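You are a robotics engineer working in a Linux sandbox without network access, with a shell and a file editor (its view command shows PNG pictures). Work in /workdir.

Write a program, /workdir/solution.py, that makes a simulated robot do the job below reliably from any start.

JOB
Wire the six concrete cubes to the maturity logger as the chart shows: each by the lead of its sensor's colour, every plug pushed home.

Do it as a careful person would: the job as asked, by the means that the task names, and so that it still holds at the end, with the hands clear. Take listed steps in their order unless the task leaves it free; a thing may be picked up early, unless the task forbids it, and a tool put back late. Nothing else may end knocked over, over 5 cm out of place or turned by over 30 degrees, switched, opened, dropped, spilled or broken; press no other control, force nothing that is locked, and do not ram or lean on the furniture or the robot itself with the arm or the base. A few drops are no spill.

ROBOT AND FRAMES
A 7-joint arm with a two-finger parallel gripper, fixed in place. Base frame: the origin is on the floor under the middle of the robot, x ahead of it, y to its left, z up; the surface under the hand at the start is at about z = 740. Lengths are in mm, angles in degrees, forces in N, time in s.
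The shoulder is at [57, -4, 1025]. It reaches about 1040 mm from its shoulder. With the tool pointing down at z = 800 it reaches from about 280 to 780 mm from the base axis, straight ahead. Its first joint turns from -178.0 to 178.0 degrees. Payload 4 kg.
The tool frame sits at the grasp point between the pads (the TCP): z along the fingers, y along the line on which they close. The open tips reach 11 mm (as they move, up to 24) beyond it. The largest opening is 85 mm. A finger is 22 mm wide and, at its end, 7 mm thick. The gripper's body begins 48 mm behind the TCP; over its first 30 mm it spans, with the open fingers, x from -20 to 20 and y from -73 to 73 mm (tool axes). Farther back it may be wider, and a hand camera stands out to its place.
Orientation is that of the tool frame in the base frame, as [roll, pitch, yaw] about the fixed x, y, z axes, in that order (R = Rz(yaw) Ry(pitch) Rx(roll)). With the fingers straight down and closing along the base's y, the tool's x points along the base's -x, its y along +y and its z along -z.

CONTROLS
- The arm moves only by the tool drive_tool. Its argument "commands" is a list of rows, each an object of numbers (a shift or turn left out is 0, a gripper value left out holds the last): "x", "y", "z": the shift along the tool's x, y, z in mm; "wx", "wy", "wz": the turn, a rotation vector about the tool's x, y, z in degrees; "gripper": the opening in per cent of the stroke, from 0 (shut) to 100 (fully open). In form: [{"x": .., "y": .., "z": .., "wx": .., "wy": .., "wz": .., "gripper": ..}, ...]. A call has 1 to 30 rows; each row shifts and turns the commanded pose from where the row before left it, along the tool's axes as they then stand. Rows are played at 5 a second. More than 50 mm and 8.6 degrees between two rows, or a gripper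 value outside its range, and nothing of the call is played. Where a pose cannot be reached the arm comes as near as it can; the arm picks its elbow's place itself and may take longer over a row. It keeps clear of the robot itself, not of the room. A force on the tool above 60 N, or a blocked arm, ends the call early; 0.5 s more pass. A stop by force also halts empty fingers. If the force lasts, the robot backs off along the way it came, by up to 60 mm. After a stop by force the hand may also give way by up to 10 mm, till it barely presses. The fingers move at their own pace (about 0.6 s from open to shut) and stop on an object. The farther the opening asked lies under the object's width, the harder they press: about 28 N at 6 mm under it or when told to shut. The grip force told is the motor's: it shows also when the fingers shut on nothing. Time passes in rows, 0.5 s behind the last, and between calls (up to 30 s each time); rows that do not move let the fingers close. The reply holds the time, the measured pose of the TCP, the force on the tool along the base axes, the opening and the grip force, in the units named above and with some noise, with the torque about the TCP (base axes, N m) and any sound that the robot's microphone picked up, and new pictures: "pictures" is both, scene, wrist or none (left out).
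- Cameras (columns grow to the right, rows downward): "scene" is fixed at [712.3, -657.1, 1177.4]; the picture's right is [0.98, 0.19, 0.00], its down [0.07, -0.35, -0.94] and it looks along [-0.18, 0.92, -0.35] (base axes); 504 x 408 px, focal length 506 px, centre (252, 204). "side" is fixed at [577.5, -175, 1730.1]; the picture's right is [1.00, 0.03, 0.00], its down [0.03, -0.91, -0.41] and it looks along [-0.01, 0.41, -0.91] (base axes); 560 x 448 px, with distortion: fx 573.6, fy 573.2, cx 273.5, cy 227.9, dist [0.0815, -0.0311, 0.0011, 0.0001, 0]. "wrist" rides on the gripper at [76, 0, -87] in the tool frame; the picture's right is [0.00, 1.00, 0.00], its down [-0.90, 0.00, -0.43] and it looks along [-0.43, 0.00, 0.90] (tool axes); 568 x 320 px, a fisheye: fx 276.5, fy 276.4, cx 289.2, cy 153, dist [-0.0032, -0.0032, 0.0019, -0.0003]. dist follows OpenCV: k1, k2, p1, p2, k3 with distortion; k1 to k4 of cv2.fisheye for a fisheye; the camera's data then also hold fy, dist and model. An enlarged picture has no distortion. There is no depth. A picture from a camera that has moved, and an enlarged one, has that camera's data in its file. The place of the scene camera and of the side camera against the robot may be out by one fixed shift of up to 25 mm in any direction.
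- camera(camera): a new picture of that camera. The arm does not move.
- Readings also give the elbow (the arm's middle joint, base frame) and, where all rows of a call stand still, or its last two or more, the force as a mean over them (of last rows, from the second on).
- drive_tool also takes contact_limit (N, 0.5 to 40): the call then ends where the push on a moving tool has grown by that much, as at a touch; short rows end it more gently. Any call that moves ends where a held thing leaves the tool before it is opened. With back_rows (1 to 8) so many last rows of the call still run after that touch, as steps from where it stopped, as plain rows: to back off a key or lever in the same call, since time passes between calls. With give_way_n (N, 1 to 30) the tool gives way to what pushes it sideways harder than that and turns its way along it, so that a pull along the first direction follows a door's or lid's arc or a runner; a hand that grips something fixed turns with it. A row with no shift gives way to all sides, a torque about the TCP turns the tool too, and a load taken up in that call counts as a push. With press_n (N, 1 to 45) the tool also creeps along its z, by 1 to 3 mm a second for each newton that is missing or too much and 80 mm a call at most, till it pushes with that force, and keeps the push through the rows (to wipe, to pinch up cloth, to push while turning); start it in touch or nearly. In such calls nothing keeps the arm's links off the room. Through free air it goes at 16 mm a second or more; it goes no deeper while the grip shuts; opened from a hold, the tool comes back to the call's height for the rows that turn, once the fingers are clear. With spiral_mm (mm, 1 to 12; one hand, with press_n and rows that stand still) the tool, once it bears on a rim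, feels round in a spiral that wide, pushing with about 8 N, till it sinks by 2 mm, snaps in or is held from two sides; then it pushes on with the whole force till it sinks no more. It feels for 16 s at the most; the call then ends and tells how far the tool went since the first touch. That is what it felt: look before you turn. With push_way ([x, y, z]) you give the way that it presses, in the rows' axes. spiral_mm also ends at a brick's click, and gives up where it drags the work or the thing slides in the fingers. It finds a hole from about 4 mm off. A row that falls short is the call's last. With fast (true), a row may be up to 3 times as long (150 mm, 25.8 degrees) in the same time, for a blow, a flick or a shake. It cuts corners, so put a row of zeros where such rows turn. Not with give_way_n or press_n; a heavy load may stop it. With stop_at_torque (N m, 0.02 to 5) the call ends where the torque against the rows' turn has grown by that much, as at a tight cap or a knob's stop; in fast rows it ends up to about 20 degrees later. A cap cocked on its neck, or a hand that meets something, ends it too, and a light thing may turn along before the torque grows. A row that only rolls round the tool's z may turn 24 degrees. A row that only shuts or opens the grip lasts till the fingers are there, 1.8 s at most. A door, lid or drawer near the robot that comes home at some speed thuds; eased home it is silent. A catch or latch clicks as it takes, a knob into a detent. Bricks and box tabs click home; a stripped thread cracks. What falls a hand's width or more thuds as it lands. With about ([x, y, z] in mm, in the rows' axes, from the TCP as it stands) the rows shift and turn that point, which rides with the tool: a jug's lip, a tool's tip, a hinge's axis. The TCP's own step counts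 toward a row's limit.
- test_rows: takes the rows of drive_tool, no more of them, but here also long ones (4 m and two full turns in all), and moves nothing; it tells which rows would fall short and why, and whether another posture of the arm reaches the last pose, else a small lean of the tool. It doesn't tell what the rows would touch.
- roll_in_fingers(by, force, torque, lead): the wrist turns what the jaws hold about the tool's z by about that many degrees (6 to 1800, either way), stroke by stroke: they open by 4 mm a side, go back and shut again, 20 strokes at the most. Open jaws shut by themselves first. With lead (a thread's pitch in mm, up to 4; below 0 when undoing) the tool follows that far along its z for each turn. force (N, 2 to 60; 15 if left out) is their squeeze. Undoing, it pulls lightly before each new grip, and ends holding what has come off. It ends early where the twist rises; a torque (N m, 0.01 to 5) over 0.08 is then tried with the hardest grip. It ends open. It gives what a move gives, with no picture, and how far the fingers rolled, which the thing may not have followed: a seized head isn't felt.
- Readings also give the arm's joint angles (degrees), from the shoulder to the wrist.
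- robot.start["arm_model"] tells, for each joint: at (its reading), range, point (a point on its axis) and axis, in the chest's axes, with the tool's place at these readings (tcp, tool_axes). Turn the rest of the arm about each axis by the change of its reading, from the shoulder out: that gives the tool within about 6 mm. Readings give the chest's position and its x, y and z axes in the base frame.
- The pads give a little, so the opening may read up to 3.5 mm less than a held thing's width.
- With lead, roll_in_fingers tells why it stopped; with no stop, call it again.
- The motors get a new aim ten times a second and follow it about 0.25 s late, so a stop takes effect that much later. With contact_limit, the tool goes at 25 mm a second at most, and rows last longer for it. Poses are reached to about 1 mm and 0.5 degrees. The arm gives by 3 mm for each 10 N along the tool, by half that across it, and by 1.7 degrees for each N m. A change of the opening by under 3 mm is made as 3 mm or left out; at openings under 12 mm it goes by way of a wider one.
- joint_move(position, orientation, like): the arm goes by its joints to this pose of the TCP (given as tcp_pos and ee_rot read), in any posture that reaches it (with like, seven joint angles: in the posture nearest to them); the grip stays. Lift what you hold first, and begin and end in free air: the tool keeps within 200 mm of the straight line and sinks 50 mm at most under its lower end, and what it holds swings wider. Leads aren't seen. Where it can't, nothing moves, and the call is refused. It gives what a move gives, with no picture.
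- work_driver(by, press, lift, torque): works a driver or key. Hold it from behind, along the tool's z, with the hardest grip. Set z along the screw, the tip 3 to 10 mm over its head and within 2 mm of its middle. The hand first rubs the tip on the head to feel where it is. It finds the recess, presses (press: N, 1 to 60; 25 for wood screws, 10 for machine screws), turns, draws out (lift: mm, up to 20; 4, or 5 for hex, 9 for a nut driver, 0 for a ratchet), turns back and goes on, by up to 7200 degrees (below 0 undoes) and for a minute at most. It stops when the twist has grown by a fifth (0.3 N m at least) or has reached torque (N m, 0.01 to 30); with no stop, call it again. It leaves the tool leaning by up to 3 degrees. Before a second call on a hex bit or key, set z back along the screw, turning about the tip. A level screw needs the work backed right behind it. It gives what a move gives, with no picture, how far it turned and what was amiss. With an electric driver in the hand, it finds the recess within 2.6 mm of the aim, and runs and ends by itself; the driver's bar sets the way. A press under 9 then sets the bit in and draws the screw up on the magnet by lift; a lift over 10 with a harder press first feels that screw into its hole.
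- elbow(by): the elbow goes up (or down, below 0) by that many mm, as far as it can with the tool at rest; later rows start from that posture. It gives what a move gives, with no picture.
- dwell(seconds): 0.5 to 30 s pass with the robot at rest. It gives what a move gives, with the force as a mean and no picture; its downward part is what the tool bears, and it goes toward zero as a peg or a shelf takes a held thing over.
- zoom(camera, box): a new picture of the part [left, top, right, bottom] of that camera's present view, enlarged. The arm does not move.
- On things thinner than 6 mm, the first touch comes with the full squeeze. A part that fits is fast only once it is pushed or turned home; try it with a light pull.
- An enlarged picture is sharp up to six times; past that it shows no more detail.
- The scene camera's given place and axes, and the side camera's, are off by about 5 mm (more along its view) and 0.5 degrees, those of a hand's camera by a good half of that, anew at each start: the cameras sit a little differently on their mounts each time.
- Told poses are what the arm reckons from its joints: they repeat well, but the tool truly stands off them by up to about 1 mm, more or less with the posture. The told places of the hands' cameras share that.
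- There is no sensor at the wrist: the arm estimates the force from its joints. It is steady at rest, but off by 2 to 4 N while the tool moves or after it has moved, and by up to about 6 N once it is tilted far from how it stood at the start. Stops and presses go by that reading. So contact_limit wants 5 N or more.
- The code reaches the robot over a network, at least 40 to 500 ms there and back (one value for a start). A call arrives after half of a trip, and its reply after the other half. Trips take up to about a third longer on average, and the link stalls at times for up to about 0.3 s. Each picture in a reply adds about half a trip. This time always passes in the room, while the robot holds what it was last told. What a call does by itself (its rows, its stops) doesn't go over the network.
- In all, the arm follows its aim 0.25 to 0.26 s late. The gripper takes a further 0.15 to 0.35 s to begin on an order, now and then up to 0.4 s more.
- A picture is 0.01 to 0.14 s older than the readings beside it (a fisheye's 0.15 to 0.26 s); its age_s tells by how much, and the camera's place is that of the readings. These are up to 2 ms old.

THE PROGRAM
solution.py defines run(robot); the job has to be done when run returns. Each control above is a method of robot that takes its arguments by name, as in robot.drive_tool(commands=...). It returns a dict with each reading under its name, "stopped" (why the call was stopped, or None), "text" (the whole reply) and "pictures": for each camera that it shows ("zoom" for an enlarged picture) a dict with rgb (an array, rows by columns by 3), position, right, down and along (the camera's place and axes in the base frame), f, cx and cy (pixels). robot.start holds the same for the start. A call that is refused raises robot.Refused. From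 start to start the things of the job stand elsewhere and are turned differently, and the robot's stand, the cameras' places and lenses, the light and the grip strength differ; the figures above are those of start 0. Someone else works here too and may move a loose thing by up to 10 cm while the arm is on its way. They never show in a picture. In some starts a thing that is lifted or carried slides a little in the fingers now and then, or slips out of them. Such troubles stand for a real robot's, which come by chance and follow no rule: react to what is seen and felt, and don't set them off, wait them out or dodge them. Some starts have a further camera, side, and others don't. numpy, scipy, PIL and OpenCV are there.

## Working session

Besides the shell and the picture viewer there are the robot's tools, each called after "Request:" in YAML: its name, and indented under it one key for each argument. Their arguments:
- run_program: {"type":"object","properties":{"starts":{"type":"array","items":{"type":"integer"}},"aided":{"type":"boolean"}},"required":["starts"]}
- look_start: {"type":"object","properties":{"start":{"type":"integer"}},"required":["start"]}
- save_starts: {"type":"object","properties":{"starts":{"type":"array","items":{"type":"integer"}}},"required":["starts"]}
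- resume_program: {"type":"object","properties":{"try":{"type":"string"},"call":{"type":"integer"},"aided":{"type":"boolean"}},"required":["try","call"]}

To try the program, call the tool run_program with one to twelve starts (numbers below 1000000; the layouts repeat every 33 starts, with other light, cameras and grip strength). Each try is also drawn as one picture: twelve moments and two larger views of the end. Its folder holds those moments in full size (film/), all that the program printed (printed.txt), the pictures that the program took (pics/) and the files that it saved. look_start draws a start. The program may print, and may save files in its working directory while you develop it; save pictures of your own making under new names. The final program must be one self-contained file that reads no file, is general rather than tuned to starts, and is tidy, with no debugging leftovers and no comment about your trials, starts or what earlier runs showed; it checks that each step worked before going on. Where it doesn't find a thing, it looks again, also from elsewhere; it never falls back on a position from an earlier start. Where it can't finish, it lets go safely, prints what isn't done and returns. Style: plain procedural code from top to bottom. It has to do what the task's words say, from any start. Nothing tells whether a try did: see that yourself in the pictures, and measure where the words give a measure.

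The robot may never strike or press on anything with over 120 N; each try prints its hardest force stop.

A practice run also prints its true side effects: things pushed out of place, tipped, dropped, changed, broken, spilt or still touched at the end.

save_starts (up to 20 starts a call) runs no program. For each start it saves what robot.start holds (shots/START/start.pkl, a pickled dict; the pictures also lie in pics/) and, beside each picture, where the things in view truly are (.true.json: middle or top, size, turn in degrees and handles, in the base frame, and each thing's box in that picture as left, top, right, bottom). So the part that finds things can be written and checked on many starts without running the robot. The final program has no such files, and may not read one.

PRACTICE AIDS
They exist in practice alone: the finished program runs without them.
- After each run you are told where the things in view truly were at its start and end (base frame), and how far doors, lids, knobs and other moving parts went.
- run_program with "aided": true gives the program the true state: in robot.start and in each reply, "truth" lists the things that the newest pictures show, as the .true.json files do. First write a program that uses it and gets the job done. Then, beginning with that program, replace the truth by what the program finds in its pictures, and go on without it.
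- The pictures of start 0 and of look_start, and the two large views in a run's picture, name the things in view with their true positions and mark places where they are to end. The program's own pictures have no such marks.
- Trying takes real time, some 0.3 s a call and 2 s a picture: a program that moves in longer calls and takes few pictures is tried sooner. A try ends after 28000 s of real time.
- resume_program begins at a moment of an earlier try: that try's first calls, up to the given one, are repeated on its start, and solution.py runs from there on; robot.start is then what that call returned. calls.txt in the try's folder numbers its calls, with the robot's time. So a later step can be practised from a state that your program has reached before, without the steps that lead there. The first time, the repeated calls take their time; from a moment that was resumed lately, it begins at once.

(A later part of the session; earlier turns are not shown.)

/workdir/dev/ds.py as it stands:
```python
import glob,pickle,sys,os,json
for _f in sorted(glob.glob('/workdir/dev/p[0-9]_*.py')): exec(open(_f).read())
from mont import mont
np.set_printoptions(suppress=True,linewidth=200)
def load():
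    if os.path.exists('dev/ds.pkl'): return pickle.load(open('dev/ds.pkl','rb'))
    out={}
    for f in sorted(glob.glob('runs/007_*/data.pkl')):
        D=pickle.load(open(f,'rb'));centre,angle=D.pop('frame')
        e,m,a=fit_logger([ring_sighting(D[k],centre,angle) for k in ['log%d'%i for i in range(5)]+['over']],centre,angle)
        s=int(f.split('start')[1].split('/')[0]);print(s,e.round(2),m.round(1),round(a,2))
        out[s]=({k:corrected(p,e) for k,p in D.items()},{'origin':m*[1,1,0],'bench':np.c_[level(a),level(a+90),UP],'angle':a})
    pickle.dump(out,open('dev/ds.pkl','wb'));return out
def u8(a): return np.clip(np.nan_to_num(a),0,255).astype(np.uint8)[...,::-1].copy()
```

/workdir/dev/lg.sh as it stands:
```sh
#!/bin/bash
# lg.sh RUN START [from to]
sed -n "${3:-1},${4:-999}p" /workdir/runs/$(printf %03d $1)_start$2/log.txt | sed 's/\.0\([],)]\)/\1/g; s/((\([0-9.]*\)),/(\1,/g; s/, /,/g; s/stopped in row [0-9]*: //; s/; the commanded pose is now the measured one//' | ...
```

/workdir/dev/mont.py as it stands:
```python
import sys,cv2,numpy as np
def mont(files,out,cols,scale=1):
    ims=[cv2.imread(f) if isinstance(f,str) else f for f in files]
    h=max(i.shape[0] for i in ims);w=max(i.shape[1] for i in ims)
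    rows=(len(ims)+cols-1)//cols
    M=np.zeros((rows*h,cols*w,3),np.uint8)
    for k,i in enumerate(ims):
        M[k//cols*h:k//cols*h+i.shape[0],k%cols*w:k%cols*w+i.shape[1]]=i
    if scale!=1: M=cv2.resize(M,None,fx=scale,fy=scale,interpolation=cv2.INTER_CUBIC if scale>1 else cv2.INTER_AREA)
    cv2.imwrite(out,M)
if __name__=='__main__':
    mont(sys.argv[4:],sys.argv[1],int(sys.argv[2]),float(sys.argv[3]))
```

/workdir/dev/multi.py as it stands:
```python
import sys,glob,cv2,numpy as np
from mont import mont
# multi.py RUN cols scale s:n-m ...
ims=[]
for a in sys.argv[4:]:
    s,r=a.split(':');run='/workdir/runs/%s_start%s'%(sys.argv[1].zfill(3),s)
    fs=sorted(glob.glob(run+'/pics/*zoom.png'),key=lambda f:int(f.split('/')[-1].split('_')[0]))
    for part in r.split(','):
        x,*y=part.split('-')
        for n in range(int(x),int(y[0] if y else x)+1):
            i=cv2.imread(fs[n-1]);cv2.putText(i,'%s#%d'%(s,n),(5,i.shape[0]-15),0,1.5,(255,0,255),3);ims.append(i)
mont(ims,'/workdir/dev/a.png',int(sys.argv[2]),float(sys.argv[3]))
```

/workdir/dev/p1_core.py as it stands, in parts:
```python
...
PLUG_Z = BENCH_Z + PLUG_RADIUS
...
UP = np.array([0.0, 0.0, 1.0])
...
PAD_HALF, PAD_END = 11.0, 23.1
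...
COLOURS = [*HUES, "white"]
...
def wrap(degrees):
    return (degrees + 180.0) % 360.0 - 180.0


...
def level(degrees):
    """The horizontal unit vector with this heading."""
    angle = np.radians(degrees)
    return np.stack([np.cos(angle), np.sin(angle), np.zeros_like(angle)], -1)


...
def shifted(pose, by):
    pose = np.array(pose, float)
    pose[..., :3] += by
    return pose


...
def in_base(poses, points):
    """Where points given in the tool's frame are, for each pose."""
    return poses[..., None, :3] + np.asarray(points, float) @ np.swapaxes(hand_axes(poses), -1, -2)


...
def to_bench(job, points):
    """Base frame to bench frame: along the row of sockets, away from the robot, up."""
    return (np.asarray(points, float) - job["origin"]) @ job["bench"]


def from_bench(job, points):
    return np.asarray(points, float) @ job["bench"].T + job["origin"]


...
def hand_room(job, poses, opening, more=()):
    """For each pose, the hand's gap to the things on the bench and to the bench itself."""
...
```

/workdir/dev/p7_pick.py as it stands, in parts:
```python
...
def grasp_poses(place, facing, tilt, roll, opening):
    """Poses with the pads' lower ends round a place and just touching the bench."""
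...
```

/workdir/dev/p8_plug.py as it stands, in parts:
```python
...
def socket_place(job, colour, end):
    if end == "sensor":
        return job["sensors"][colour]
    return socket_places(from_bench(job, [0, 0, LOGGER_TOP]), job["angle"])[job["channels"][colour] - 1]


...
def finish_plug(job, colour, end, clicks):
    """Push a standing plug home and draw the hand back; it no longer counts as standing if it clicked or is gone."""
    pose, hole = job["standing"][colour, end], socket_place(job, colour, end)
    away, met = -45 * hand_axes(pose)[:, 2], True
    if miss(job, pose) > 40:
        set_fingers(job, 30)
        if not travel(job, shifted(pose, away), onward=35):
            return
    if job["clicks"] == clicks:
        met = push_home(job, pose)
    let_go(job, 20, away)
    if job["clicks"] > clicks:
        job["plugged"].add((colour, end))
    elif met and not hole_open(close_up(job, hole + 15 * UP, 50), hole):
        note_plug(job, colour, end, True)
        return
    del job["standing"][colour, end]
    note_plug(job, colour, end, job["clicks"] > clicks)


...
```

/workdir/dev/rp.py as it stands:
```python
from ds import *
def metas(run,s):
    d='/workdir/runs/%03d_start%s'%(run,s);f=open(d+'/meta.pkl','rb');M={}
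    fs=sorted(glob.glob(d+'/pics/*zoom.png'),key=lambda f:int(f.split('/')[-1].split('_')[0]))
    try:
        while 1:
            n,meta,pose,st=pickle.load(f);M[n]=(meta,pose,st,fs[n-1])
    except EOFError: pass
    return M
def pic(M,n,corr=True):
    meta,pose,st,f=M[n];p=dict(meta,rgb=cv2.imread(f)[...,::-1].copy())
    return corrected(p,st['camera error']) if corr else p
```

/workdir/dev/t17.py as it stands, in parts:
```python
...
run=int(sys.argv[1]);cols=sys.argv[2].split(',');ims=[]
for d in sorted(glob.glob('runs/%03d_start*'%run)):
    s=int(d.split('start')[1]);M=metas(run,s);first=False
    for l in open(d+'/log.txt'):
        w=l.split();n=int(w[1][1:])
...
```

View /workdir/dev/a.png

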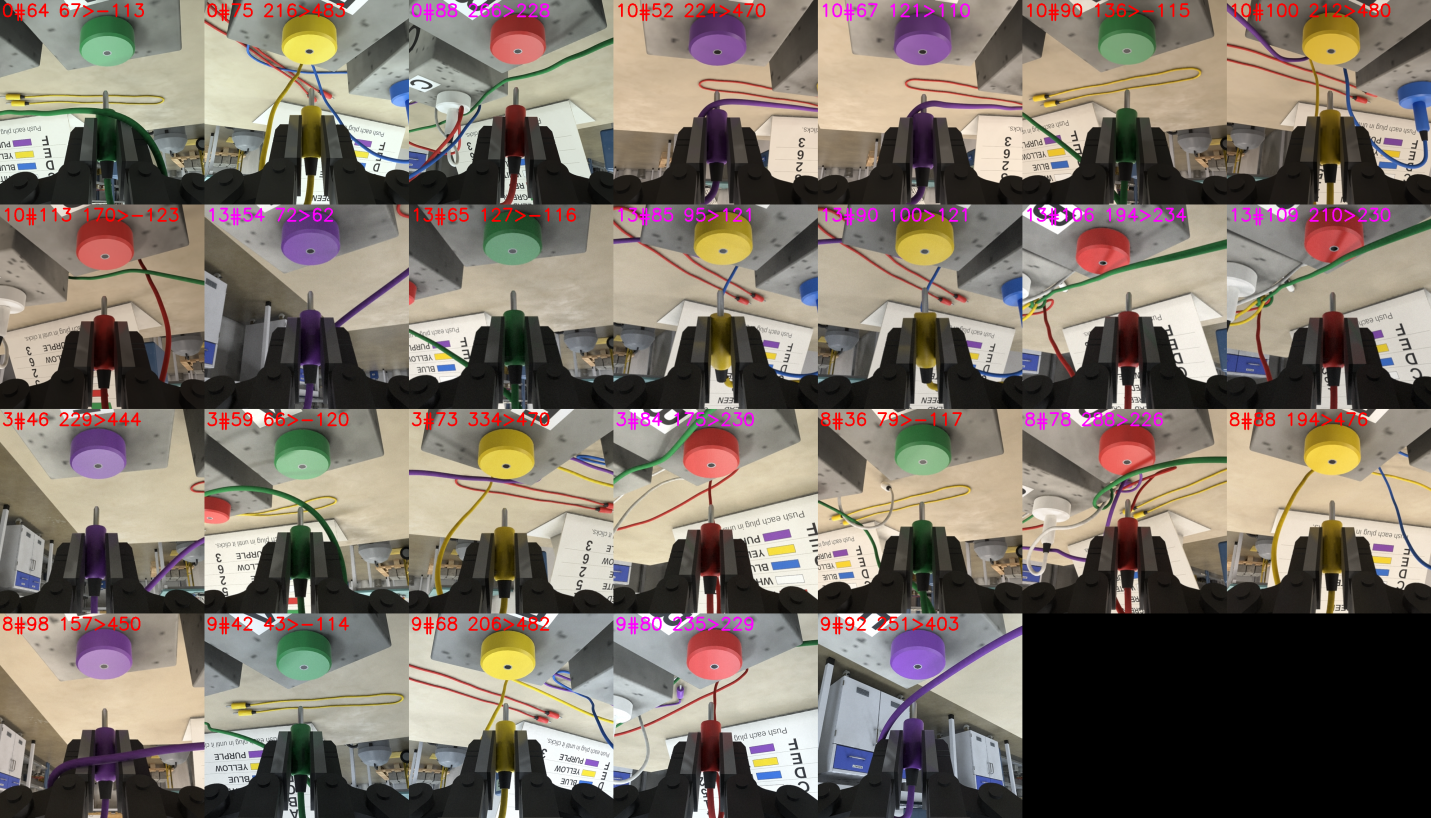

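```bash
cd /workdir; cat > dev/t18.py <<'E'
from rp import *
import re,ast
run=int(sys.argv[1]);rows=[]
for d in sorted(glob.glob('runs/%03d_start*'%run)):
    s=int(d.split('start')[1]);M=metas(run,s);first=False;H={};T0={};hold=False;pair={}
    for l in open(d+'/log.txt'):
        w=l.split();n=int(w[1][1:])
        if w[2]=='==': cur=tuple(w[3:5]);c=cur[0];h0=0 if c in('white','green','yellow') else 180
        if w[2] in COLOURS and c not in pair:
            pair[c]=ast.literal_eval(re.search(r'\[\(.*\)\]',l).group(0))
        if w[2] in COLOURS: seen=ast.literal_eval(re.search(r'\[\(.*\)\]',l).group(0))
        if w[2]=='take' and 9<float(w[7])<26:
            first=hold=True;job=M[n][2]
            at=to_bench(job,M[n][1][:3])[:2]
            if cur not in H:
                p=min(seen,key=lambda p:np.linalg.norm(at-p[1]));H[cur]=h0+wrap(p[2]-h0)
            if c not in T0:
                P=pair[c];k=int(np.argmin([np.linalg.norm(at-p[1]) for p in P]))
                if len(P)<2: T0[c]=0
                else:
                    d_=np.subtract(P[k][1],P[1-k][1]);back=level(P[1-k][2]+180)
                    T0[c]=180*np.sign(back[0]*d_[1]-back[1]*d_[0])
        if w[2]=='way' and hold: H[cur]+=float(w[8])
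        if w[2] in('laid','boot'): hold=False
        if w[2]=='hole' and first:
            first=False;job=M[n][2];H[cur]+=wrap(M[n][1][3]-job['angle']-H[cur])
            if cur[1]!='sensor' or (c,'logger') not in H: continue
            T=T0[c]+H[c,'logger']-H[cur]
            side=np.sign(to_bench(job,job['sensors'][c])[0])
            print(s,n,c,'T0 %d H1 %d H2 %d'%(T0[c],H[c,'logger'],H[cur]),'twist %.1f'%((T-180*side)/360), 'WRAPPED' if (s,n) in((0,64),(3,59),(10,52),(10,67),(8,98),(9,92)) else '')
        if w[2]=='poke' and float(w[6])>5.8: hold=False
E
python3 dev/t18.py 15 | sort -k3,3 -s
```

```text
0 25 blue T0 -180 H1 467 H2 289 twist -0.5 
10 35 blue T0 -180 H1 284 H2 290 twist -1.0 
13 21 blue T0 -180 H1 300 H2 290 twist -1.0 
3 23 blue T0 -180 H1 270 H2 284 twist -1.0 
8 23 blue T0 -180 H1 270 H2 285 twist -1.0 
9 31 blue T0 -180 H1 270 H2 285 twist -1.0 
0 64 green T0 180 H1 -90 H2 -115 twist 1.1 WRAPPED
10 90 green T0 -180 H1 -89 H2 -114 twist 0.1 
13 65 green T0 -180 H1 -75 H2 -114 twist 0.1 
3 59 green T0 180 H1 -89 H2 -114 twist 1.1 WRAPPED
8 36 green T0 180 H1 -90 H2 -115 twist 1.1 
9 42 green T0 180 H1 -99 H2 -115 twist 1.0 
10 52 purple T0 -180 H1 280 H2 285 twist -1.0 WRAPPED
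10 67 purple T0 -180 H1 280 H2 284 twist -1.0 WRAPPED
13 54 purple T0 -180 H1 319 H2 244 twist -0.8 
3 46 purple T0 -180 H1 289 H2 259 twist -0.9 
8 98 purple T0 180 H1 269 H2 264 twist 0.0 WRAPPED
9 92 purple T0 -180 H1 270 H2 -134 twist 0.1 WRAPPED
0 88 red T0 180 H1 280 H2 229 twist 1.1 
10 113 red T0 180 H1 289 H2 -114 twist 2.1 
13 106 red T0 180 H1 95 H2 229 twist 0.6 
13 109 red T0 180 H1 95 H2 224 twist 0.6 
3 84 red T0 180 H1 280 H2 229 twist 1.1 
8 78 red T0 180 H1 275 H2 230 twist 1.1 
9 80 red T0 180 H1 280 H2 230 twist 1.1 
0 38 white T0 180 H1 -84 H2 -129 twist 1.1 
10 22 white T0 180 H1 -85 H2 -144 twist 1.2 
13 38 white T0 180 H1 -223 H2 199 twist -0.2 
3 34 white T0 180 H1 -84 H2 -149 twist 1.2 
8 49 white T0 180 H1 -80 H2 219 twist 0.2 
9 20 white T0 180 H1 -85 H2 -144 twist 1.2 
0 75 yellow T0 -180 H1 -79 H2 294 twist -2.0 
10 100 yellow T0 -180 H1 -74 H2 300 twist -2.0 
13 85 yellow T0 -180 H1 -80 H2 -59 twist -1.1 
13 90 yellow T0 -180 H1 -80 H2 -59 twist -1.1 
3 73 yellow T0 -180 H1 -105 H2 -70 twist -1.1 
8 88 yellow T0 -180 H1 -99 H2 294 twist -2.1 
9 68 yellow T0 -180 H1 -99 H2 294 twist -2.1 
```

```bash
cd /workdir; cat > dev/t19.py <<'E'
from rp import *
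run=int(sys.argv[1])
for d in sorted(glob.glob('runs/%03d_start*'%run)):
    s=int(d.split('start')[1]);M=metas(run,s);first=False
    for l in open(d+'/log.txt'):
        w=l.split();n=int(w[1][1:])
        if w[2]=='==': cur=tuple(w[3:5])
        if w[2]=='hole': fit=' '.join(w[w.index('fit')+1:])
        if w[2]=='poke': first=True;depth=float(w[6])
        if w[2]=='boot' and first:
            first=False;width=float(w[3]);job=M[n+1][2];pose=job['standing'][cur];hole=socket_place(job,*cur)
            corner=in_base(pose,[[PAD_HALF,0,PAD_END]])[0];now=in_base(M[n+1][1],[[PAD_HALF,0,PAD_END]])[0]
            A=np.array([level(pose[3]),level(pose[3]+90),UP])
            if width>9 or len(sys.argv)>2: print(s,n,cur,'w',width,'depth',depth,'aim',(A@(corner-hole)).round(1),'at',(A@(now-hole)).round(1),'tilt %.0f'%pose[4],fit)
E
python3 dev/t19.py 15; echo;  python3 dev/t19.py 15 all | grep "^[38] "
```

```text
0 26 ('blue', 'sensor') w 11.6 depth 10.09 aim [ 0.9  0.9 37. ] at [ 0.7 -0.2 30.3] tilt -41 ((3.4), 1, (0.91))
0 33 ('white', 'logger') w 11.6 depth 9.48 aim [ 0.4 -0.2 37.6] at [-0.1 -1.2 31. ] tilt -40 ((2.2), 2, (0.91))
0 77 ('yellow', 'sensor') w 11.6 depth 10.23 aim [-1.3  0.9 36.9] at [-2.2 -0.2 31.1] tilt -40 ((2.2), 5, (1.03))
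10 36 ('blue', 'sensor') w 11.7 depth 9.71 aim [-0.2 -0.4 37.5] at [-0.2 -0.9 30.2] tilt -41 ((0.6), 1, (1.04))
10 53 ('purple', 'sensor') w 11.7 depth 8.42 aim [ 0.1 -0.7 38.5] at [-1.2 -0.8 30.8] tilt -40 ((1.8), -1, (0.88))
10 68 ('purple', 'sensor') w 11.7 depth 9.13 aim [-0.4 -0.1 38.1] at [-1.2 -0.4 28.8] tilt -41 ((-0.8), 2, (0.96))
10 101 ('yellow', 'sensor') w 11.7 depth 8.53 aim [-0.2 -0.4 38.6] at [ 0.4 -0.  31.6] tilt -41 ((0.2), 0, (1.14))
13 55 ('purple', 'sensor') w 11.5 depth 8.64 aim [ 1.3 -0.  38.5] at [ 0.6 -0.6 30.4] tilt -40 ((1.4), 2, (0.85))
3 65 ('yellow', 'logger') w 10.7 depth 9.86 aim [ 1.1 -0.8 37.4] at [ 1.7  0.1 31.9] tilt -41 ((-0.2), 2, (1.13))
8 89 ('yellow', 'sensor') w 11.2 depth 8.63 aim [-0.2 -0.  38.6] at [-0.5 -0.2 31.8] tilt -41 ((0.4), 2, (1.09))
8 99 ('purple', 'sensor') w 12.2 depth 8.81 aim [-0.4  0.  38.4] at [-1.1  0.2 31.2] tilt -40 ((-1.2), 0, (1.06))
9 69 ('yellow', 'sensor') w 11.6 depth 8.65 aim [-0.3 -0.9 38.4] at [-1.3 -1.6 30.5] tilt -40 ((2.2), 1, (1.07))

3 18 ('blue', 'logger') w 6.7 depth 8.02 aim [ 0.2 -0.7 38.9] at [ 0.6 -0.6 31.6] tilt -40 ((0.8), -1, (1.09))
3 24 ('blue', 'sensor') w 6.7 depth 9.66 aim [-0.1 -1.1 37.4] at [ 0.8 -0.4 30.4] tilt -40 ((0.6), 2, (1.04))
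3 30 ('white', 'logger') w 6.7 depth 8.24 aim [ 2.  -0.2 39. ] at [ 1.7 -0.7 31.9] tilt -47 ((-0.2), 7, (1.09))
3 35 ('white', 'sensor') w 6.7 depth 10.2 aim [ 0.4 -0.3 36.9] at [ 0.8 -0.3 33.3] tilt -40 ((-0.2), 5, (0.9))
3 41 ('purple', 'logger') w 6.3 depth 7.28 aim [-1.2  0.  39.9] at [ 0.9 -0.5 33. ] tilt -41 ((-0.0), 5, (0.98))
3 47 ('purple', 'sensor') w 6.7 depth 9.22 aim [ 0.4 -0.8 37.8] at [ 3.1 -0.7 28.7] tilt -40 ((0.6), 0, (1.03))
3 54 ('green', 'logger') w 6.7 depth 9.23 aim [ 0.5 -0.8 38. ] at [ 0.3 -0.5 32.1] tilt -41 ((-1.6), 2, (0.92))
3 60 ('green', 'sensor') w 6.3 depth 10.05 aim [-0.3 -1.5 37.1] at [ 0.3 -1.4 34.4] tilt -40 ((0.2), 0, (1.06))
3 65 ('yellow', 'logger') w 10.7 depth 9.86 aim [ 1.1 -0.8 37.4] at [ 1.7  0.1 31.9] tilt -41 ((-0.2), 2, (1.13))
3 74 ('yellow', 'sensor') w 6.7 depth 8.67 aim [-0.2 -0.6 38.5] at [ 4.2 -0.3 27.8] tilt -41 ((-0.2), 2, (1.12))
3 80 ('red', 'logger') w 6.3 depth 8.54 aim [-0.2 -0.8 38.5] at [ 1.  -0.4 33.2] tilt -40 ((0.8), 0, (1.08))
3 85 ('red', 'sensor') w 6.3 depth 8.19 aim [ 0.2 -0.4 38.9] at [-0.3 -1.6 33. ] tilt -40 ((0.6), 0, (1.08))
8 17 ('blue', 'logger') w 6.3 depth 7.73 aim [ 1.1  0.1 39.4] at [ 2.2 -0.  32.5] tilt -40 ((-0.0), -4, (1.12))
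8 25 ('blue', 'sensor') w 7.3 depth 6.33 aim [ 1.3 -0.2 40.8] at [ 2.  -0.  30.6] tilt -41 ((1.4), -5, (1.13))
8 32 ('green', 'logger') w 7.3 depth 7.84 aim [ 0.8 -0.4 39.4] at [ 0.4  0.8 31.1] tilt -40 ((0.6), -4, (1.03))
8 38 ('green', 'sensor') w 6.3 depth 9.63 aim [ 0.8 -0.3 37.5] at [ 2.  -0.5 33.4] tilt -40 ((0.4), -1, (1.1))
8 44 ('white', 'logger') w 6.3 depth 8.67 aim [-0.2  0.5 38.6] at [ 2.   0.1 32.6] tilt -41 ((0.4), 0, (0.94))
8 50 ('white', 'sensor') w 6.6 depth 11.49 aim [-0.2 -0.2 35.6] at [ 0.3 -0.2 33.3] tilt -40 ((-3.6), 2, (0.92))
8 56 ('purple', 'logger') w 6.6 depth 9.3 aim [ 0.1  0.6 37.9] at [ 0.2  0.  32.8] tilt -40 ((-0.0), 0, (1.12))
8 72 ('red', 'logger') w 6.3 depth 9.57 aim [ 0.5 -0.  37.7] at [ 1.4  0.7 33.2] tilt -40 ((-0.8), -1, (1.08))
8 79 ('red', 'sensor') w 6.6 depth 8.67 aim [-1.1 -0.2 38.5] at [-1.2 -0.1 33.3] tilt -40 ((2.2), 0, (1.05))
8 84 ('yellow', 'logger') w 7.7 depth 11.48 aim [-0.3  0.1 35.8] at [-0.5  0.  30.6] tilt -41 ((-0.0), 0, (1.12))
8 89 ('yellow', 'sensor') w 11.2 depth 8.63 aim [-0.2 -0.  38.6] at [-0.5 -0.2 31.8] tilt -41 ((0.4), 2, (1.09))
8 99 ('purple', 'sensor') w 12.2 depth 8.81 aim [-0.4  0.  38.4] at [-1.1  0.2 31.2] tilt -40 ((-1.2), 0, (1.06))
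```

```bash
cd /workdir; cat > dev/br.py <<'E'
import sys,glob,ast,re
for run in sorted(glob.glob('/workdir/runs/%s_start*'%sys.argv[1].zfill(3))):
    s=run.split('start')[1];out='';seq=[]
    for l in open(run+'/log.txt'):
        w=l.split()
        if w[2]=='==': cur=w[3][0]+w[4][0].upper()
        if w[2]=='bear':
            a=[ast.literal_eval(x) for x in re.findall(r'\[.*?\]',l)];seq.append(a)
        if w[2]=='push' and seq:
            if len(seq)>=int(sys.argv[2]): print(s,cur,' '.join('%d(%.0f,%.0f|%.1f,%.1f,%.1f)'%(*a[-2],*a[-1]) for a in seq[:-1]),'C' if w[5]!='0' else 'FAIL')
            seq=[]
E
python3 dev/br.py 15 4; dev/lg.sh 15 13 241 385 | grep -v "way\|spot\|bear\|poke\|laid\|take F"; grep -h poke runs/015_start13/log.txt | sed -n '14,50p' | awk '{printf "%s ",$7}'
```

```text
10 pS 6(2,-1|0.0,1.8,0.5) 15(3,-1|-0.9,4.1,2.3) 22(7,-1|-3.2,10.0,4.2) -1(2,0|-34.1,11.4,-0.5) FAIL
10 gL 14(0,0|-0.3,-0.4,-0.4) 25(4,-1|-1.6,-0.4,-0.1) 23(-1,-0|-6.3,0.6,-0.4) C
13 wS 19(-0,-0|-2.0,0.4,-0.3) 28(-1,-0|-3.6,0.4,-0.3) 27(-1,0|-7.5,0.2,0.0) C
13 pS 8(0,-1|-0.1,-0.1,-0.0) 16(1,-2|-1.1,-0.2,0.1) 20(1,-2|-6.4,0.5,-0.6) C
13 rL 17(-2,2|-1.3,0.9,-0.3) 32(-2,2|-1.3,0.9,-0.3) 37(-2,-0|-1.4,0.7,-0.1) 37(-2,-0|-1.4,0.7,-0.1) 39(0,1|-1.5,0.2,0.1) 42(0,-1|-1.5,0.2,0.1) 44(-1,1|-1.6,0.3,0.1) 46(-3,0|-1.7,0.4,0.1) 47(0,1|-1.7,0.3,0.1) 51(-1,-3|-1.7,0.4,0.2) 49(0,1|-1.7,0.3,0.1) 52(0,1|-1.7,0.3,0.1) C
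3 wL 12(1,-1|-1.0,0.4,0.2) 23(-1,-2|-2.9,0.2,0.7) 25(-1,-2|-7.2,0.1,0.5) C
3 pS 7(2,-2|-0.1,0.3,0.0) 14(1,-2|-0.8,0.7,-0.1) 20(-0,-2|-6.3,1.5,-0.5) C
3 yS 9(0,-1|-0.1,0.1,-0.0) 18(0,-2|-1.2,0.6,0.2) 20(0,-4|-6.3,1.5,0.3) C
8 bS 4(1,-0|-3.4,0.3,0.5) 16(0,-2|-4.9,1.4,1.2) 23(-1,-2|-10.0,1.1,1.1) C
8 wL 14(1,0|-0.4,0.2,0.1) 25(2,-2|-1.3,0.0,0.9) 25(1,-2|-6.3,2.0,0.4) C
8 pS 7(-0,-1|0.0,0.4,0.5) 16(-1,-2|-0.3,0.3,1.9) 22(2,-1|-1.8,1.9,1.5) 27(4,-2|-3.9,5.3,2.5) 30(3,-2|-6.0,4.8,1.4) 0(-0,1|-40.8,11.1,-0.9) FAIL
9 bS 12(1,-2|-0.5,0.1,0.5) 22(1,-3|-2.2,0.5,0.7) 24(-2,0|-6.2,0.7,0.0) C
9 yL 13(2,-1|-0.2,-0.5,-0.2) 24(4,-2|-1.7,-0.0,-0.2) 25(1,-2|-5.7,0.9,-0.6) C
9 yS 9(1,-1|-0.2,1.1,1.0) 19(-0,0|-1.8,2.2,1.0) 25(1,-4|-6.3,2.5,0.9) C
9 pS 7(0,-1|-0.1,0.3,0.3) 15(2,-1|-1.4,0.5,0.4) 21(2,-1|-3.0,1.6,0.5) 23(-0,-1|-7.5,3.1,0.5) C
1284 #76 == yellow sensor
1295 #77 yellow [(0.81,[-107,138],52)] (62,[0,10,0])
1304 #78  near [(0.97,[0,0],2)]
1335 #79  near [(0.51,[-54.1,18.6],-162)]
1368 #80  near [(1,[0.8,-5.8],-179)]
1402 #81  near [(1,[-30.3,19.1],12)]
1428 #82  near [(1,[-27.2,13.1],14)]
1454 #83  near [(1,[-42.5,10.2],5)]
1481 #84  near [(0.98,[-44,15.9],8)]
1488 #84  take True touch 1.43 width 11.50 miss 2.85 up 1.20
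1506 #85  hole facing -60.00 0.98 [0,-2.8] fit ((-0.8),12,(0.69))
1540 #87  hole facing -60.00 0.47 [-19.6,-3.9] fit ((-0),1,(0.78))
1578 #88  cube again 0.99 [0,0,0]
1598 #89  near [(1,[-12,-0.7],1)]
1606 #89  take True touch 0.53 width 12.50 miss 1.90 up 1.20
1622 #90  hole facing -60.00 0.98 [-0.3,-1.2] fit ((-0.2),11,(0.94))
1655 #92  hole facing -60.00 0.91 [0.4,0.2] fit ((-0.2),1,(0.64))
1721 #94  boot 0.00
1721 #94  push 0.00 click 0
1726 #95  boot 0.00
1726 #95  push 0.00 click 0
1732 #96  boot 0.00
1732 #96  push 0.00 click 0
1737 #97  boot 0.00
1737 #97  push 0.00 click 0
1741 #98 == red logger
1756 #99 red [(0.96,[83,255],164),(0.95,[101,284],167)] (20,[-8,50,0])
1770 #100  near [(1,[-29.5,20.7],1),(1,[-0.2,3.4],-3)]
1778 #100  take True touch 0.23 width 11.50 miss 1.47 up 1.20
1792 #101  hole facing 95.00 0.84 [1.2,0.1] fit ((-0),0,(0.97))
1804 #102  boot 7.20
1828 #102  push 7.20 click 1
1833 #103 == red sensor
1843 #104 red [(0.98,[57,260],74)] (12,[0,50,0])
1855 #105  near [(1,[-1.1,0.6],1)]
1863 #105  take True touch 1.83 width 11.50 miss 3.01 up 1.20
1879 #106  hole facing -130.00 0.39 [18.9,0.8] fit (0.6,3,(0.96))
1912 #107  cube again 0.78 [1,-25,0]
1925 #108  near [(0.99,[0,-2],22)]
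1932 #108  take True touch 1.23 width 12.50 miss 2.67 up 1.20
1949 #109  hole facing -135.00 0.96 [3.5,-1.8] fit (0.6,4,(0.94))
1969 #111  boot 7.70
1976 #111  push 7.70 click 1
3.87 3.97 4.17 3.97 4.07 1.18 1.78 1.88 2.48 2.68 3.08 3.18 3.28 3.48 3.48 3.38 3.18 3.48 3.58 3.48 3.68 3.58 3.38 3.48 3.78 12.48 13.10 1.06 1.26 11.96 10.83 
```

```bash
cd /workdir; python3 dev/multi.py 15 4 0.55 13:77-80,84-87,90,92,94,101,102,103,107,104
```

```text
(no output)
```

View /workdir/dev/a.png

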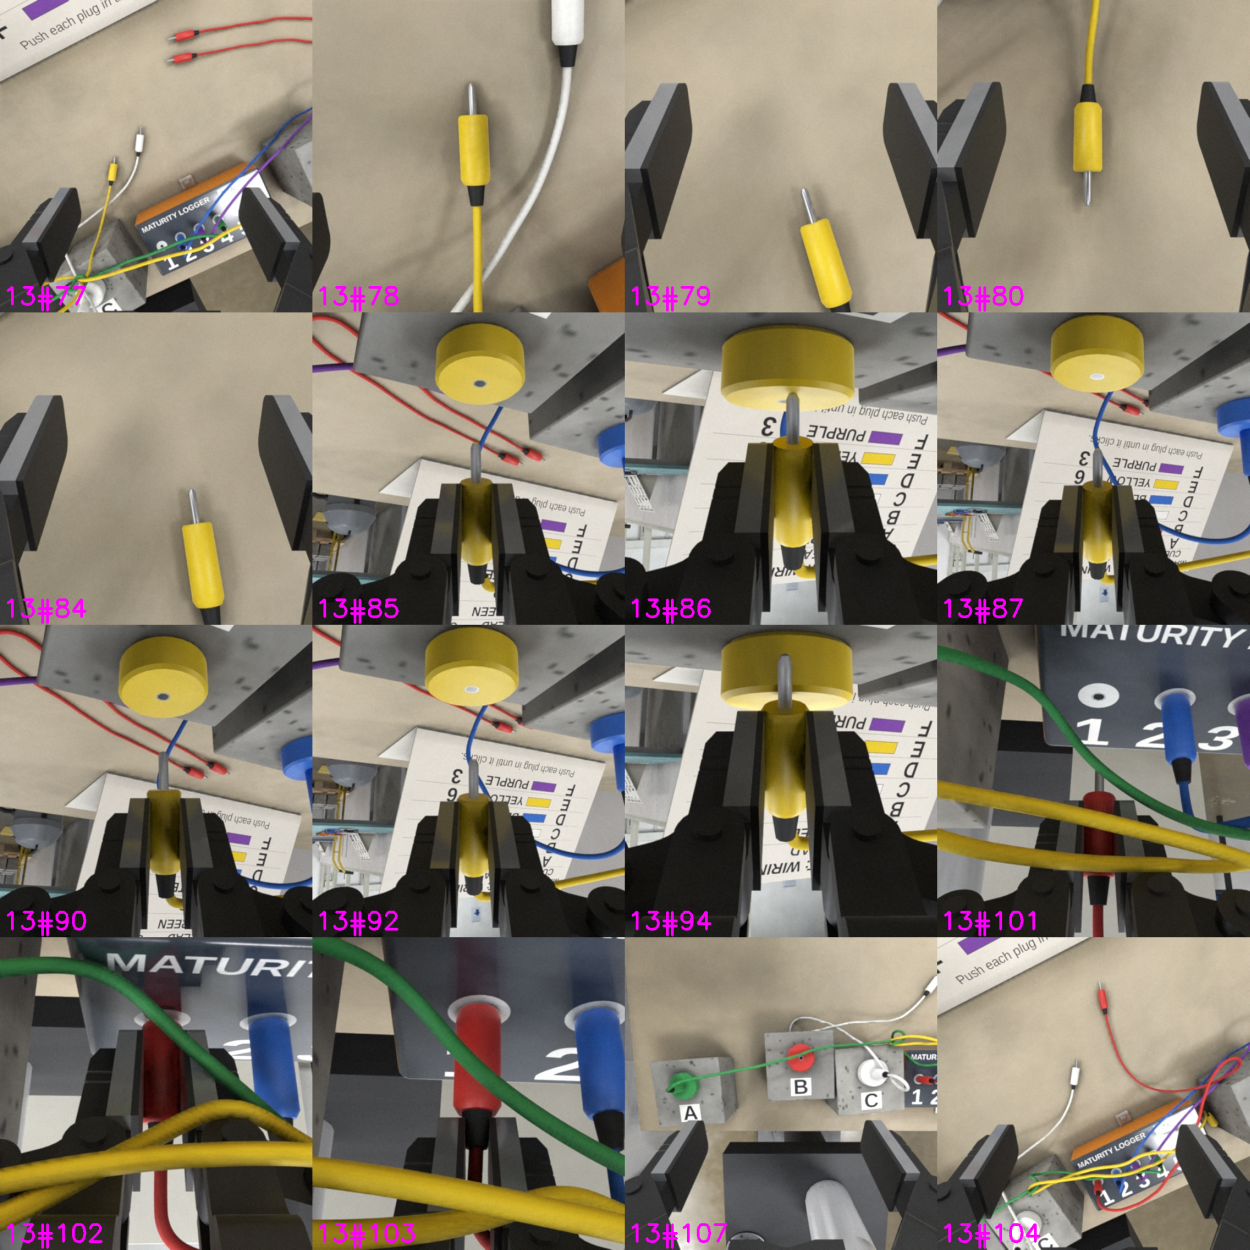

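```bash
cd /workdir; dev/lg.sh 15 13 188 240 | grep -v "bear\|poke\|boot\|push"; python3 dev/multi.py 15 3 0.75 13:11,58,63,68,70,71; python3 - <<'E'
import sys;sys.path.insert(0,'/workdir/dev')
from mont import mont
import glob
f=sorted(glob.glob('/workdir/runs/015_start13/film/*'));print([x.split('/')[-1] for x in f])
mont(f[5:11],'/workdir/dev/b.png',3,0.85)
E
```

```text
997 #57 == green logger
997 #57   way 28.38 28.38 n 7 turn 177.84 flips 0 top 1050.00 q [-27,8,0,106,-0,48,0]
1013 #58 green [(0.99,[-5,242],0),(0.99,[-5,207],-2)] (12,[0,50,0])
1013 #58   way 17.22 17.22 n 2 turn -63.46 flips 0 top 1020.29 q [4,51,0,94,61,60,-140]
1027 #59  near [(1,[-0.4,1.5],-1),(0.99,[-36.1,2],-4)]
1035 #59  take True touch 0.63 width 11.30 miss 2.31 up 1.20
1036 #59   way 19.67 19.67 n 4 turn -74.01 flips 0 top 980.00 q [-80,10,0,125,-48,60,-54]
1048 #60  hole facing -75.00 0.85 [2.5,-1.5] fit (0.8,0,(0.9))
1069 #62 == green sensor
1069 #62   way 18.43 18.43 n 4 turn 137.80 flips 0 top 1019.77 q [-27,8,0,106,0,48,0]
1081 #63 green [(0.99,[6,229],41)] (12,[0,50,0])
1081 #63   way 21.12 29.52 n 3 turn -22.14 flips 0 top 1020.10 q [-24,38,-25,130,-60,-53,27]
1094 #64  near [(0.99,[-0.5,1],4)]
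1102 #64  take True touch 1.73 width 11.50 miss 3.04 up 1.20
1104 #64   way 47.19 47.19 n 4 turn -159.45 flips 0 top 940.00 q [49,23,-37,124,-124,-69,-147]
1123 #65  hole facing -115.00 0.96 [0.3,0.4] fit (1.4,3,(1.01))
1145 #67 == yellow logger
1145 #67   way 89.76 89.76 n 7 turn 178.13 flips 0 top 1050.00 q [-85,43,-102,106,-124,-75,127]
1169 #68 yellow [(0.83,[-129,170],53),(0.75,[-230,155],45)] (63,[0,10,0])
1169 #68   way 7.48 7.48 n 2 turn -18.79 flips 0 top 1020.20 q [-39,58,-80,117,-107,-73,62]
1179 #69  near [(0.92,[-1.7,-4.9],15)]
1188 #69  take False touch 1.24 width 11.30 miss 3.04 up 1.20
1190 #69  spot [-180,250] turn 0.00 cost 8.51
1190 #69   way 6.42 6.42 n 2 turn 0.06 flips 0 top 835.00 q [-42,60,-76,101,-108,-71,96]
1196 #69  laid True 1.20 11.30
1200 #69   way 14.61 17.67 n 2 turn -0.01 flips 0 top 865.00 q [-25,53,-62,134,-64,-82,38]
1209 #70  near []
1209 #70   way 14.14 14.14 n 2 turn 3.28 flips 0 top 1019.77 q [-85,43,-102,106,-124,-75,127]
1219 #71 yellow [(0.8,[-97,181],51),(0.8,[-213,191],38)] (20,[-8,50,0])
1219 #71   way 16.44 16.44 n 2 turn -32.80 flips 0 top 1019.80 q [-3,59,-55,119,-91,-96,15]
1231 #72  near [(0.96,[4.5,-4.5],10)]
1239 #72  take True touch 1.63 width 12.00 miss 3.25 up 1.20
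1240 #72   way 20.98 20.98 n 5 turn -112.07 flips 0 top 940.00 q [-134,52,-88,120,-153,-39,48]
1253 #73  hole facing -80.00 0.86 [2.5,-1.9] fit ((-0.2),-12,(0.91))
['00_0s.png', '01_57s.png', '02_118s.png', '03_209s.png', '04_334s.png', '05_523s.png', '06_757s.png', '07_934s.png', '08_1151s.png', '09_1492s.png', '10_1835s.png', '11_2195s.png']
```

View /workdir/dev/a.png

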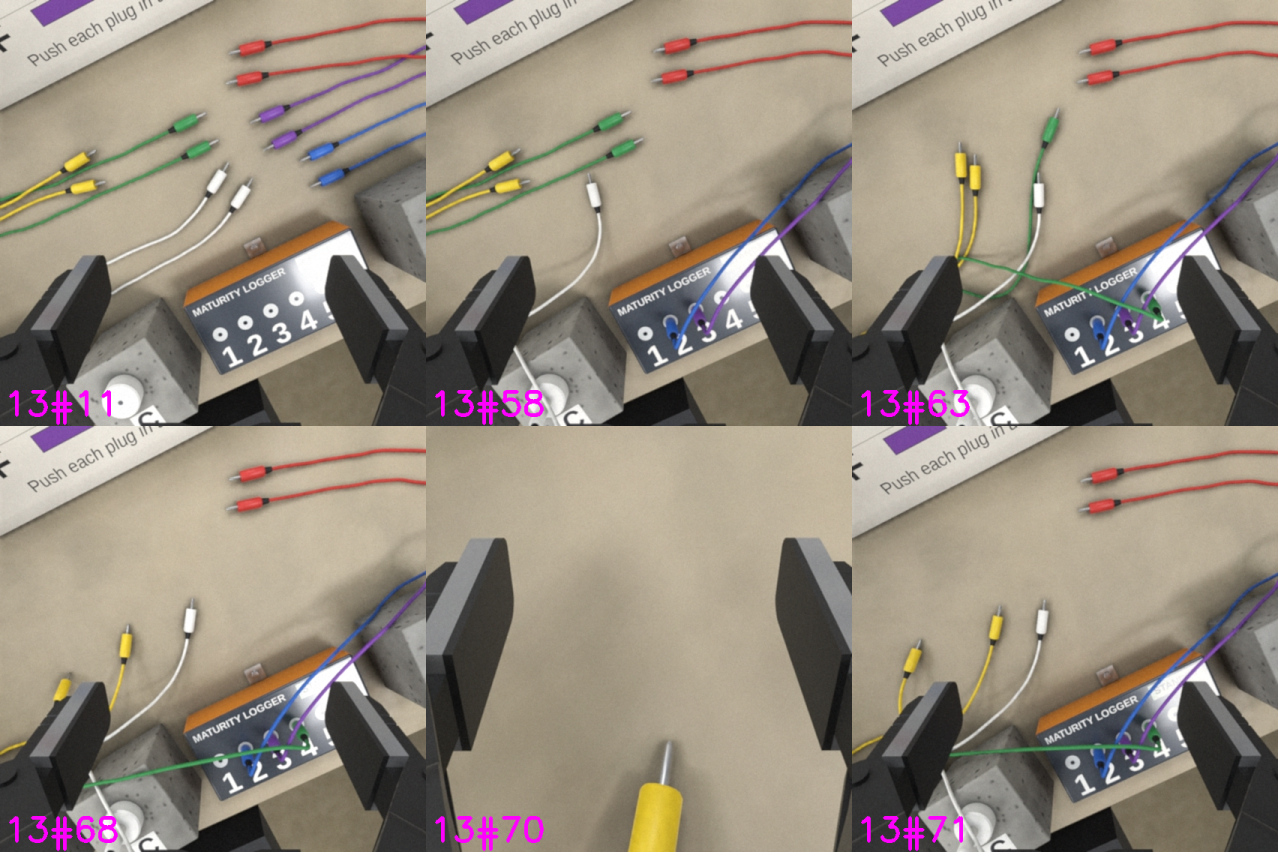

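```bash
cd /workdir; dev/lg.sh 15 0 15 24; dev/lg.sh 15 0 306 330;  python3 dev/multi.py 15 3 0.7 0:94,95,96,97,98,113
```

```text
103 #11 == blue logger
120 #12 blue [(0.97,[121,87],-164),(0.67,[111,121],-169)] (88,[-180,30,-7])
120 #12   way 38.74 38.74 n 5 turn -47.07 flips 0 top 1029.19 q [17,39,0,87,39,43,-70]
136 #12   MISS [0.1,-3.1,22.7,-361.2,0.7,-2.1] [-9.2,-2.6,35]
136 #12   way 6.12 6.12 n 3 turn 48.30 flips 0 top 1019.77 q [18,25,0,83,0,55,0]
144 #13 blue [(0.97,[122,88],-163),(0.66,[112,122],-169)] (93,[-10,-20,7])
144 #13   way 7.72 7.72 n 2 turn 123.47 flips 0 top 1019.90 q [14,44,0,72,23,59,118]
157 #13   MISS [1.3,-0.2,20,-0.9,-0.9,1.6] [-6.7,-0.5,30.8]
157 #13   way 8.16 8.16 n 3 turn -122.61 flips 0 top 1019.77 q [18,25,0,83,0,55,0]
168 #14 blue [(0.97,[122,88],-163),(0.67,[112,122],-168)] (98,[160,20,-14])
1646 #93 == blue logger
1646 #93   way 0.43 0.43 n 1 turn 29.31 flips 0 top 1054.00 q [18,25,0,83,0,55,0]
1650 #94 blue [(0.97,[-114,126],26)] (76,[170,10,0])
1650 #94   way 7.36 7.36 n 2 turn 132.79 flips 0 top 1019.40 q [22,42,0,74,-8,71,132]
1665 #95  near [(0.76,[11.1,-1.7],-8)]
1675 #95  take False touch 1.34 width 12.40 miss 5.20 up 3.60
1676 #95  spot [-60,210] turn 0.00 cost 7.15
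1676 #95   way 5.01 5.01 n 3 turn 0.13 flips 0 top 910.00 q [21,59,0,50,-8,78,134]
1683 #95   MISS [-3.8,-3,2.7,-0.3,0.3,0.3] [-27.3,-17.4,5.6]
1685 #95  laid True 10.48 12.40
1689 #95   way 25.50 31.62 n 3 turn -178.19 flips 0 top 940.00 q [72,47,42,91,31,37,-95]
1705 #95   MISS [1.8,3.8,3.3,0.3,0.1,0.1] [-3.4,-0.4,0]
1708 #96  near [(0.67,[-39.9,-8.4],3)]
1722 #96  take False touch 0.23 width 4.80 miss 6.32 up 1.20
1727 #96   way 14.27 14.27 n 2 turn 52.03 flips 0 top 1019.77 q [37,27,29,83,-18,57,13]
1735 #96   MISS [-4.9,-1.9,-7.7,0.5,-1.4,-0.2] [-18.8,-9.1,-23.3]
1739 #97 blue [(0.53,[-112,135],27)] (70,[0,-10,0])
1739 #97   way 3.96 3.96 n 2 turn -37.87 flips 0 top 1015.53 q [34,44,21,71,-21,76,-30]
1750 #98  near [(0.71,[2,12.9],-1),(0.4,[-40,30.1],176)]
1760 #98  take False touch 3.14 width 11.60 miss 4.11 up 3.60
1761 #98  spot [-60,230] turn 0.00 cost 8.29
1761 #98   way 6.54 6.54 n 3 turn 0.06 flips 0 top 910.00 q [37,53,19,65,-9,56,-41]
1770 #98  laid True 6.14 11.60
1774 #98   way 10.52 10.52 n 2 turn -0.03 flips 0 top 940.00 q [61,41,23,93,55,38,-107]
1784 #99  near [(0.74,[-51.1,4.2],-7),(0.51,[-57.7,6.9],-179)]
```

View /workdir/dev/a.png

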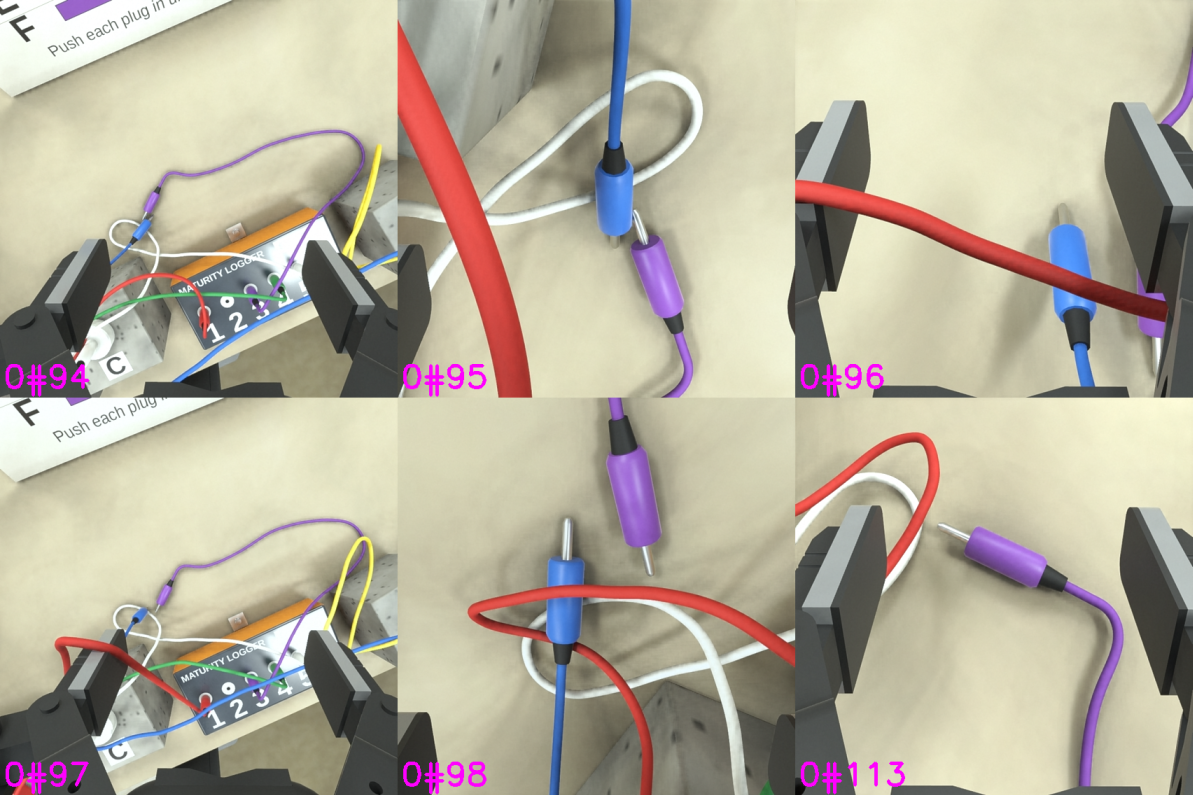

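```bash
cd /workdir; grep -E "^[0-9]+ #[0-9]+ (red|green|blue|white|yellow|purple) " runs/015_start0/log.txt | awk '{printf "%s%s ",$2,$3}'; python3 dev/multi.py 15 4 0.55 0:21,29,36,41,47,57,62,67,73,80,86,91; cat > dev/t20.py <<'E'
from rp import *
for s,n,pl,g in((0,12,([121,87],-164),(-180,30,-7)),(0,13,([122,88],-163),(-10,-20,7)),(3,12,([148,70],155),(170,20,-7)),(3,13,([148,70],155),(-10,-20,7))):
    job=metas(15,s)[n][2]
    place=from_bench(job,[*pl[0],PLUG_Z]);h=pl[1]+job['angle']
    for b in (9,-9):
        p=grasp_poses(place-b*level(h),h+g[0],g[1],g[2],24)
        print(s,n,[(o,hand_room(job,shifted(p,UP*z),o).round(0)[0]) for o,z in((24,0),(24,55),(60,55),(85,55),(85,75))])
E
python3 dev/t20.py
```

```text
#12blue #13blue #14blue #21blue #29white #36white #41purple #47purple #57green #62green #67yellow #73yellow #80red #86red #94blue #97blue #103purple 0 12 [(24, np.float64(3.0)), (24, np.float64(13.0)), (60, np.float64(3.0)), (85, np.float64(-9.0)), (85, np.float64(-9.0))]
0 12 [(24, np.float64(-6.0)), (24, np.float64(20.0)), (60, np.float64(4.0)), (85, np.float64(-3.0)), (85, np.float64(-3.0))]
0 13 [(24, np.float64(3.0)), (24, np.float64(14.0)), (60, np.float64(3.0)), (85, np.float64(-9.0)), (85, np.float64(-5.0))]
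0 13 [(24, np.float64(-2.0)), (24, np.float64(19.0)), (60, np.float64(6.0)), (85, np.float64(2.0)), (85, np.float64(2.0))]
3 12 [(24, np.float64(3.0)), (24, np.float64(9.0)), (60, np.float64(-5.0)), (85, np.float64(-10.0)), (85, np.float64(-10.0))]
3 12 [(24, np.float64(2.0)), (24, np.float64(16.0)), (60, np.float64(6.0)), (85, np.float64(8.0)), (85, np.float64(8.0))]
3 13 [(24, np.float64(3.0)), (24, np.float64(9.0)), (60, np.float64(-5.0)), (85, np.float64(-10.0)), (85, np.float64(-10.0))]
3 13 [(24, np.float64(2.0)), (24, np.float64(16.0)), (60, np.float64(6.0)), (85, np.float64(8.0)), (85, np.float64(8.0))]
```

View /workdir/dev/a.png

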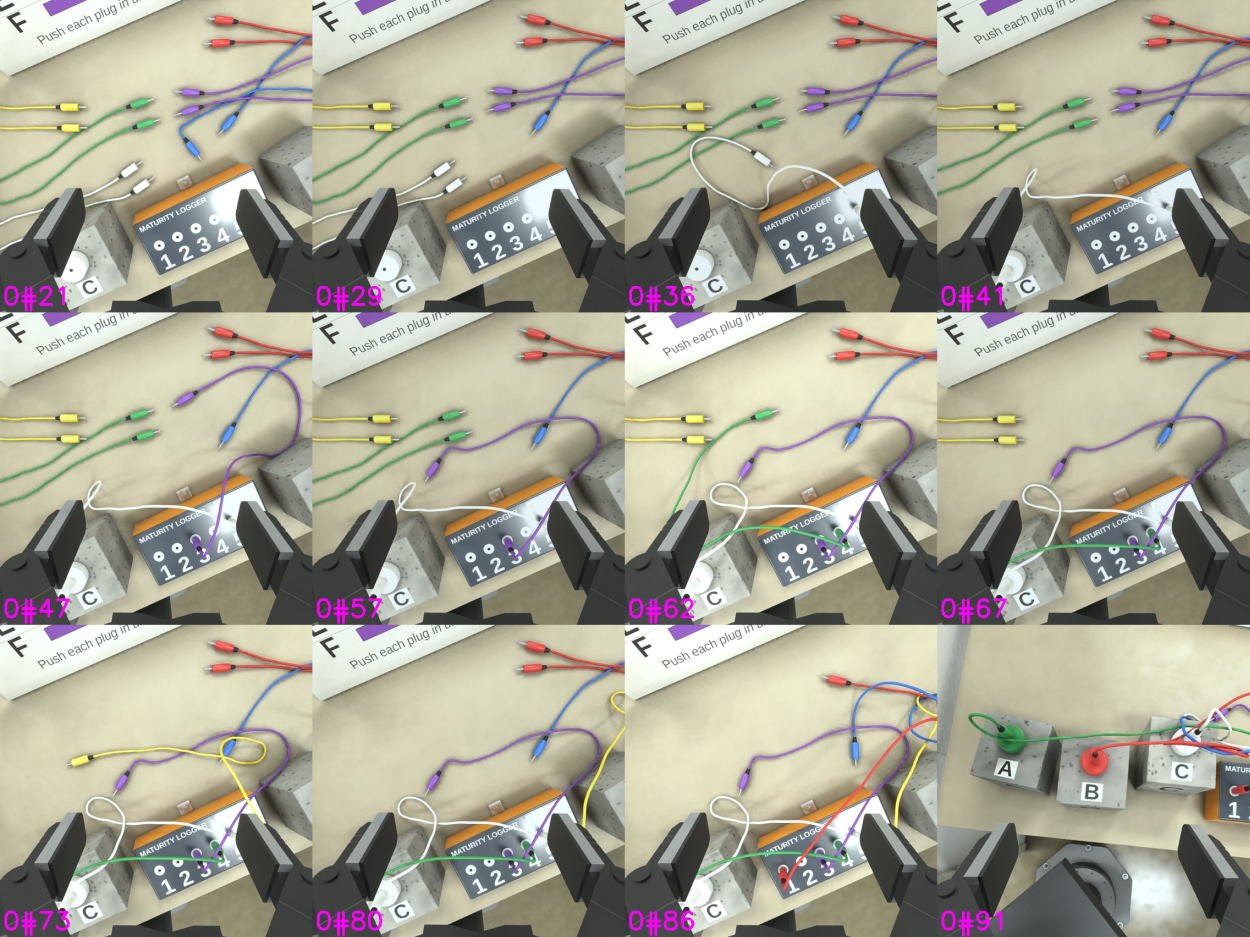

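```bash
cd /workdir; cat > dev/t21.py <<'E'
from rp import *
D=load();print({s:list(v[0]) for s,v in list(D.items())[:1]},list(D))
s=list(D)[3]
mont([p['rgb'][...,::-1].copy() for p in D[s][0].values()],'dev/a.png',5,0.4)
E
python3 dev/t21.py
```

```text
{0: ['over', 'log0', 'log1', 'log2', 'log3', 'log4', 'row0', 'row1', 'cube0', 'cube1', 'cube2', 'cube3', 'cube4', 'cube5', 'plugs0', 'plugs1', 'plugs2', 'chart']} [0, 1, 11, 13, 15, 18, 19, 2, 4, 6, 7]
```

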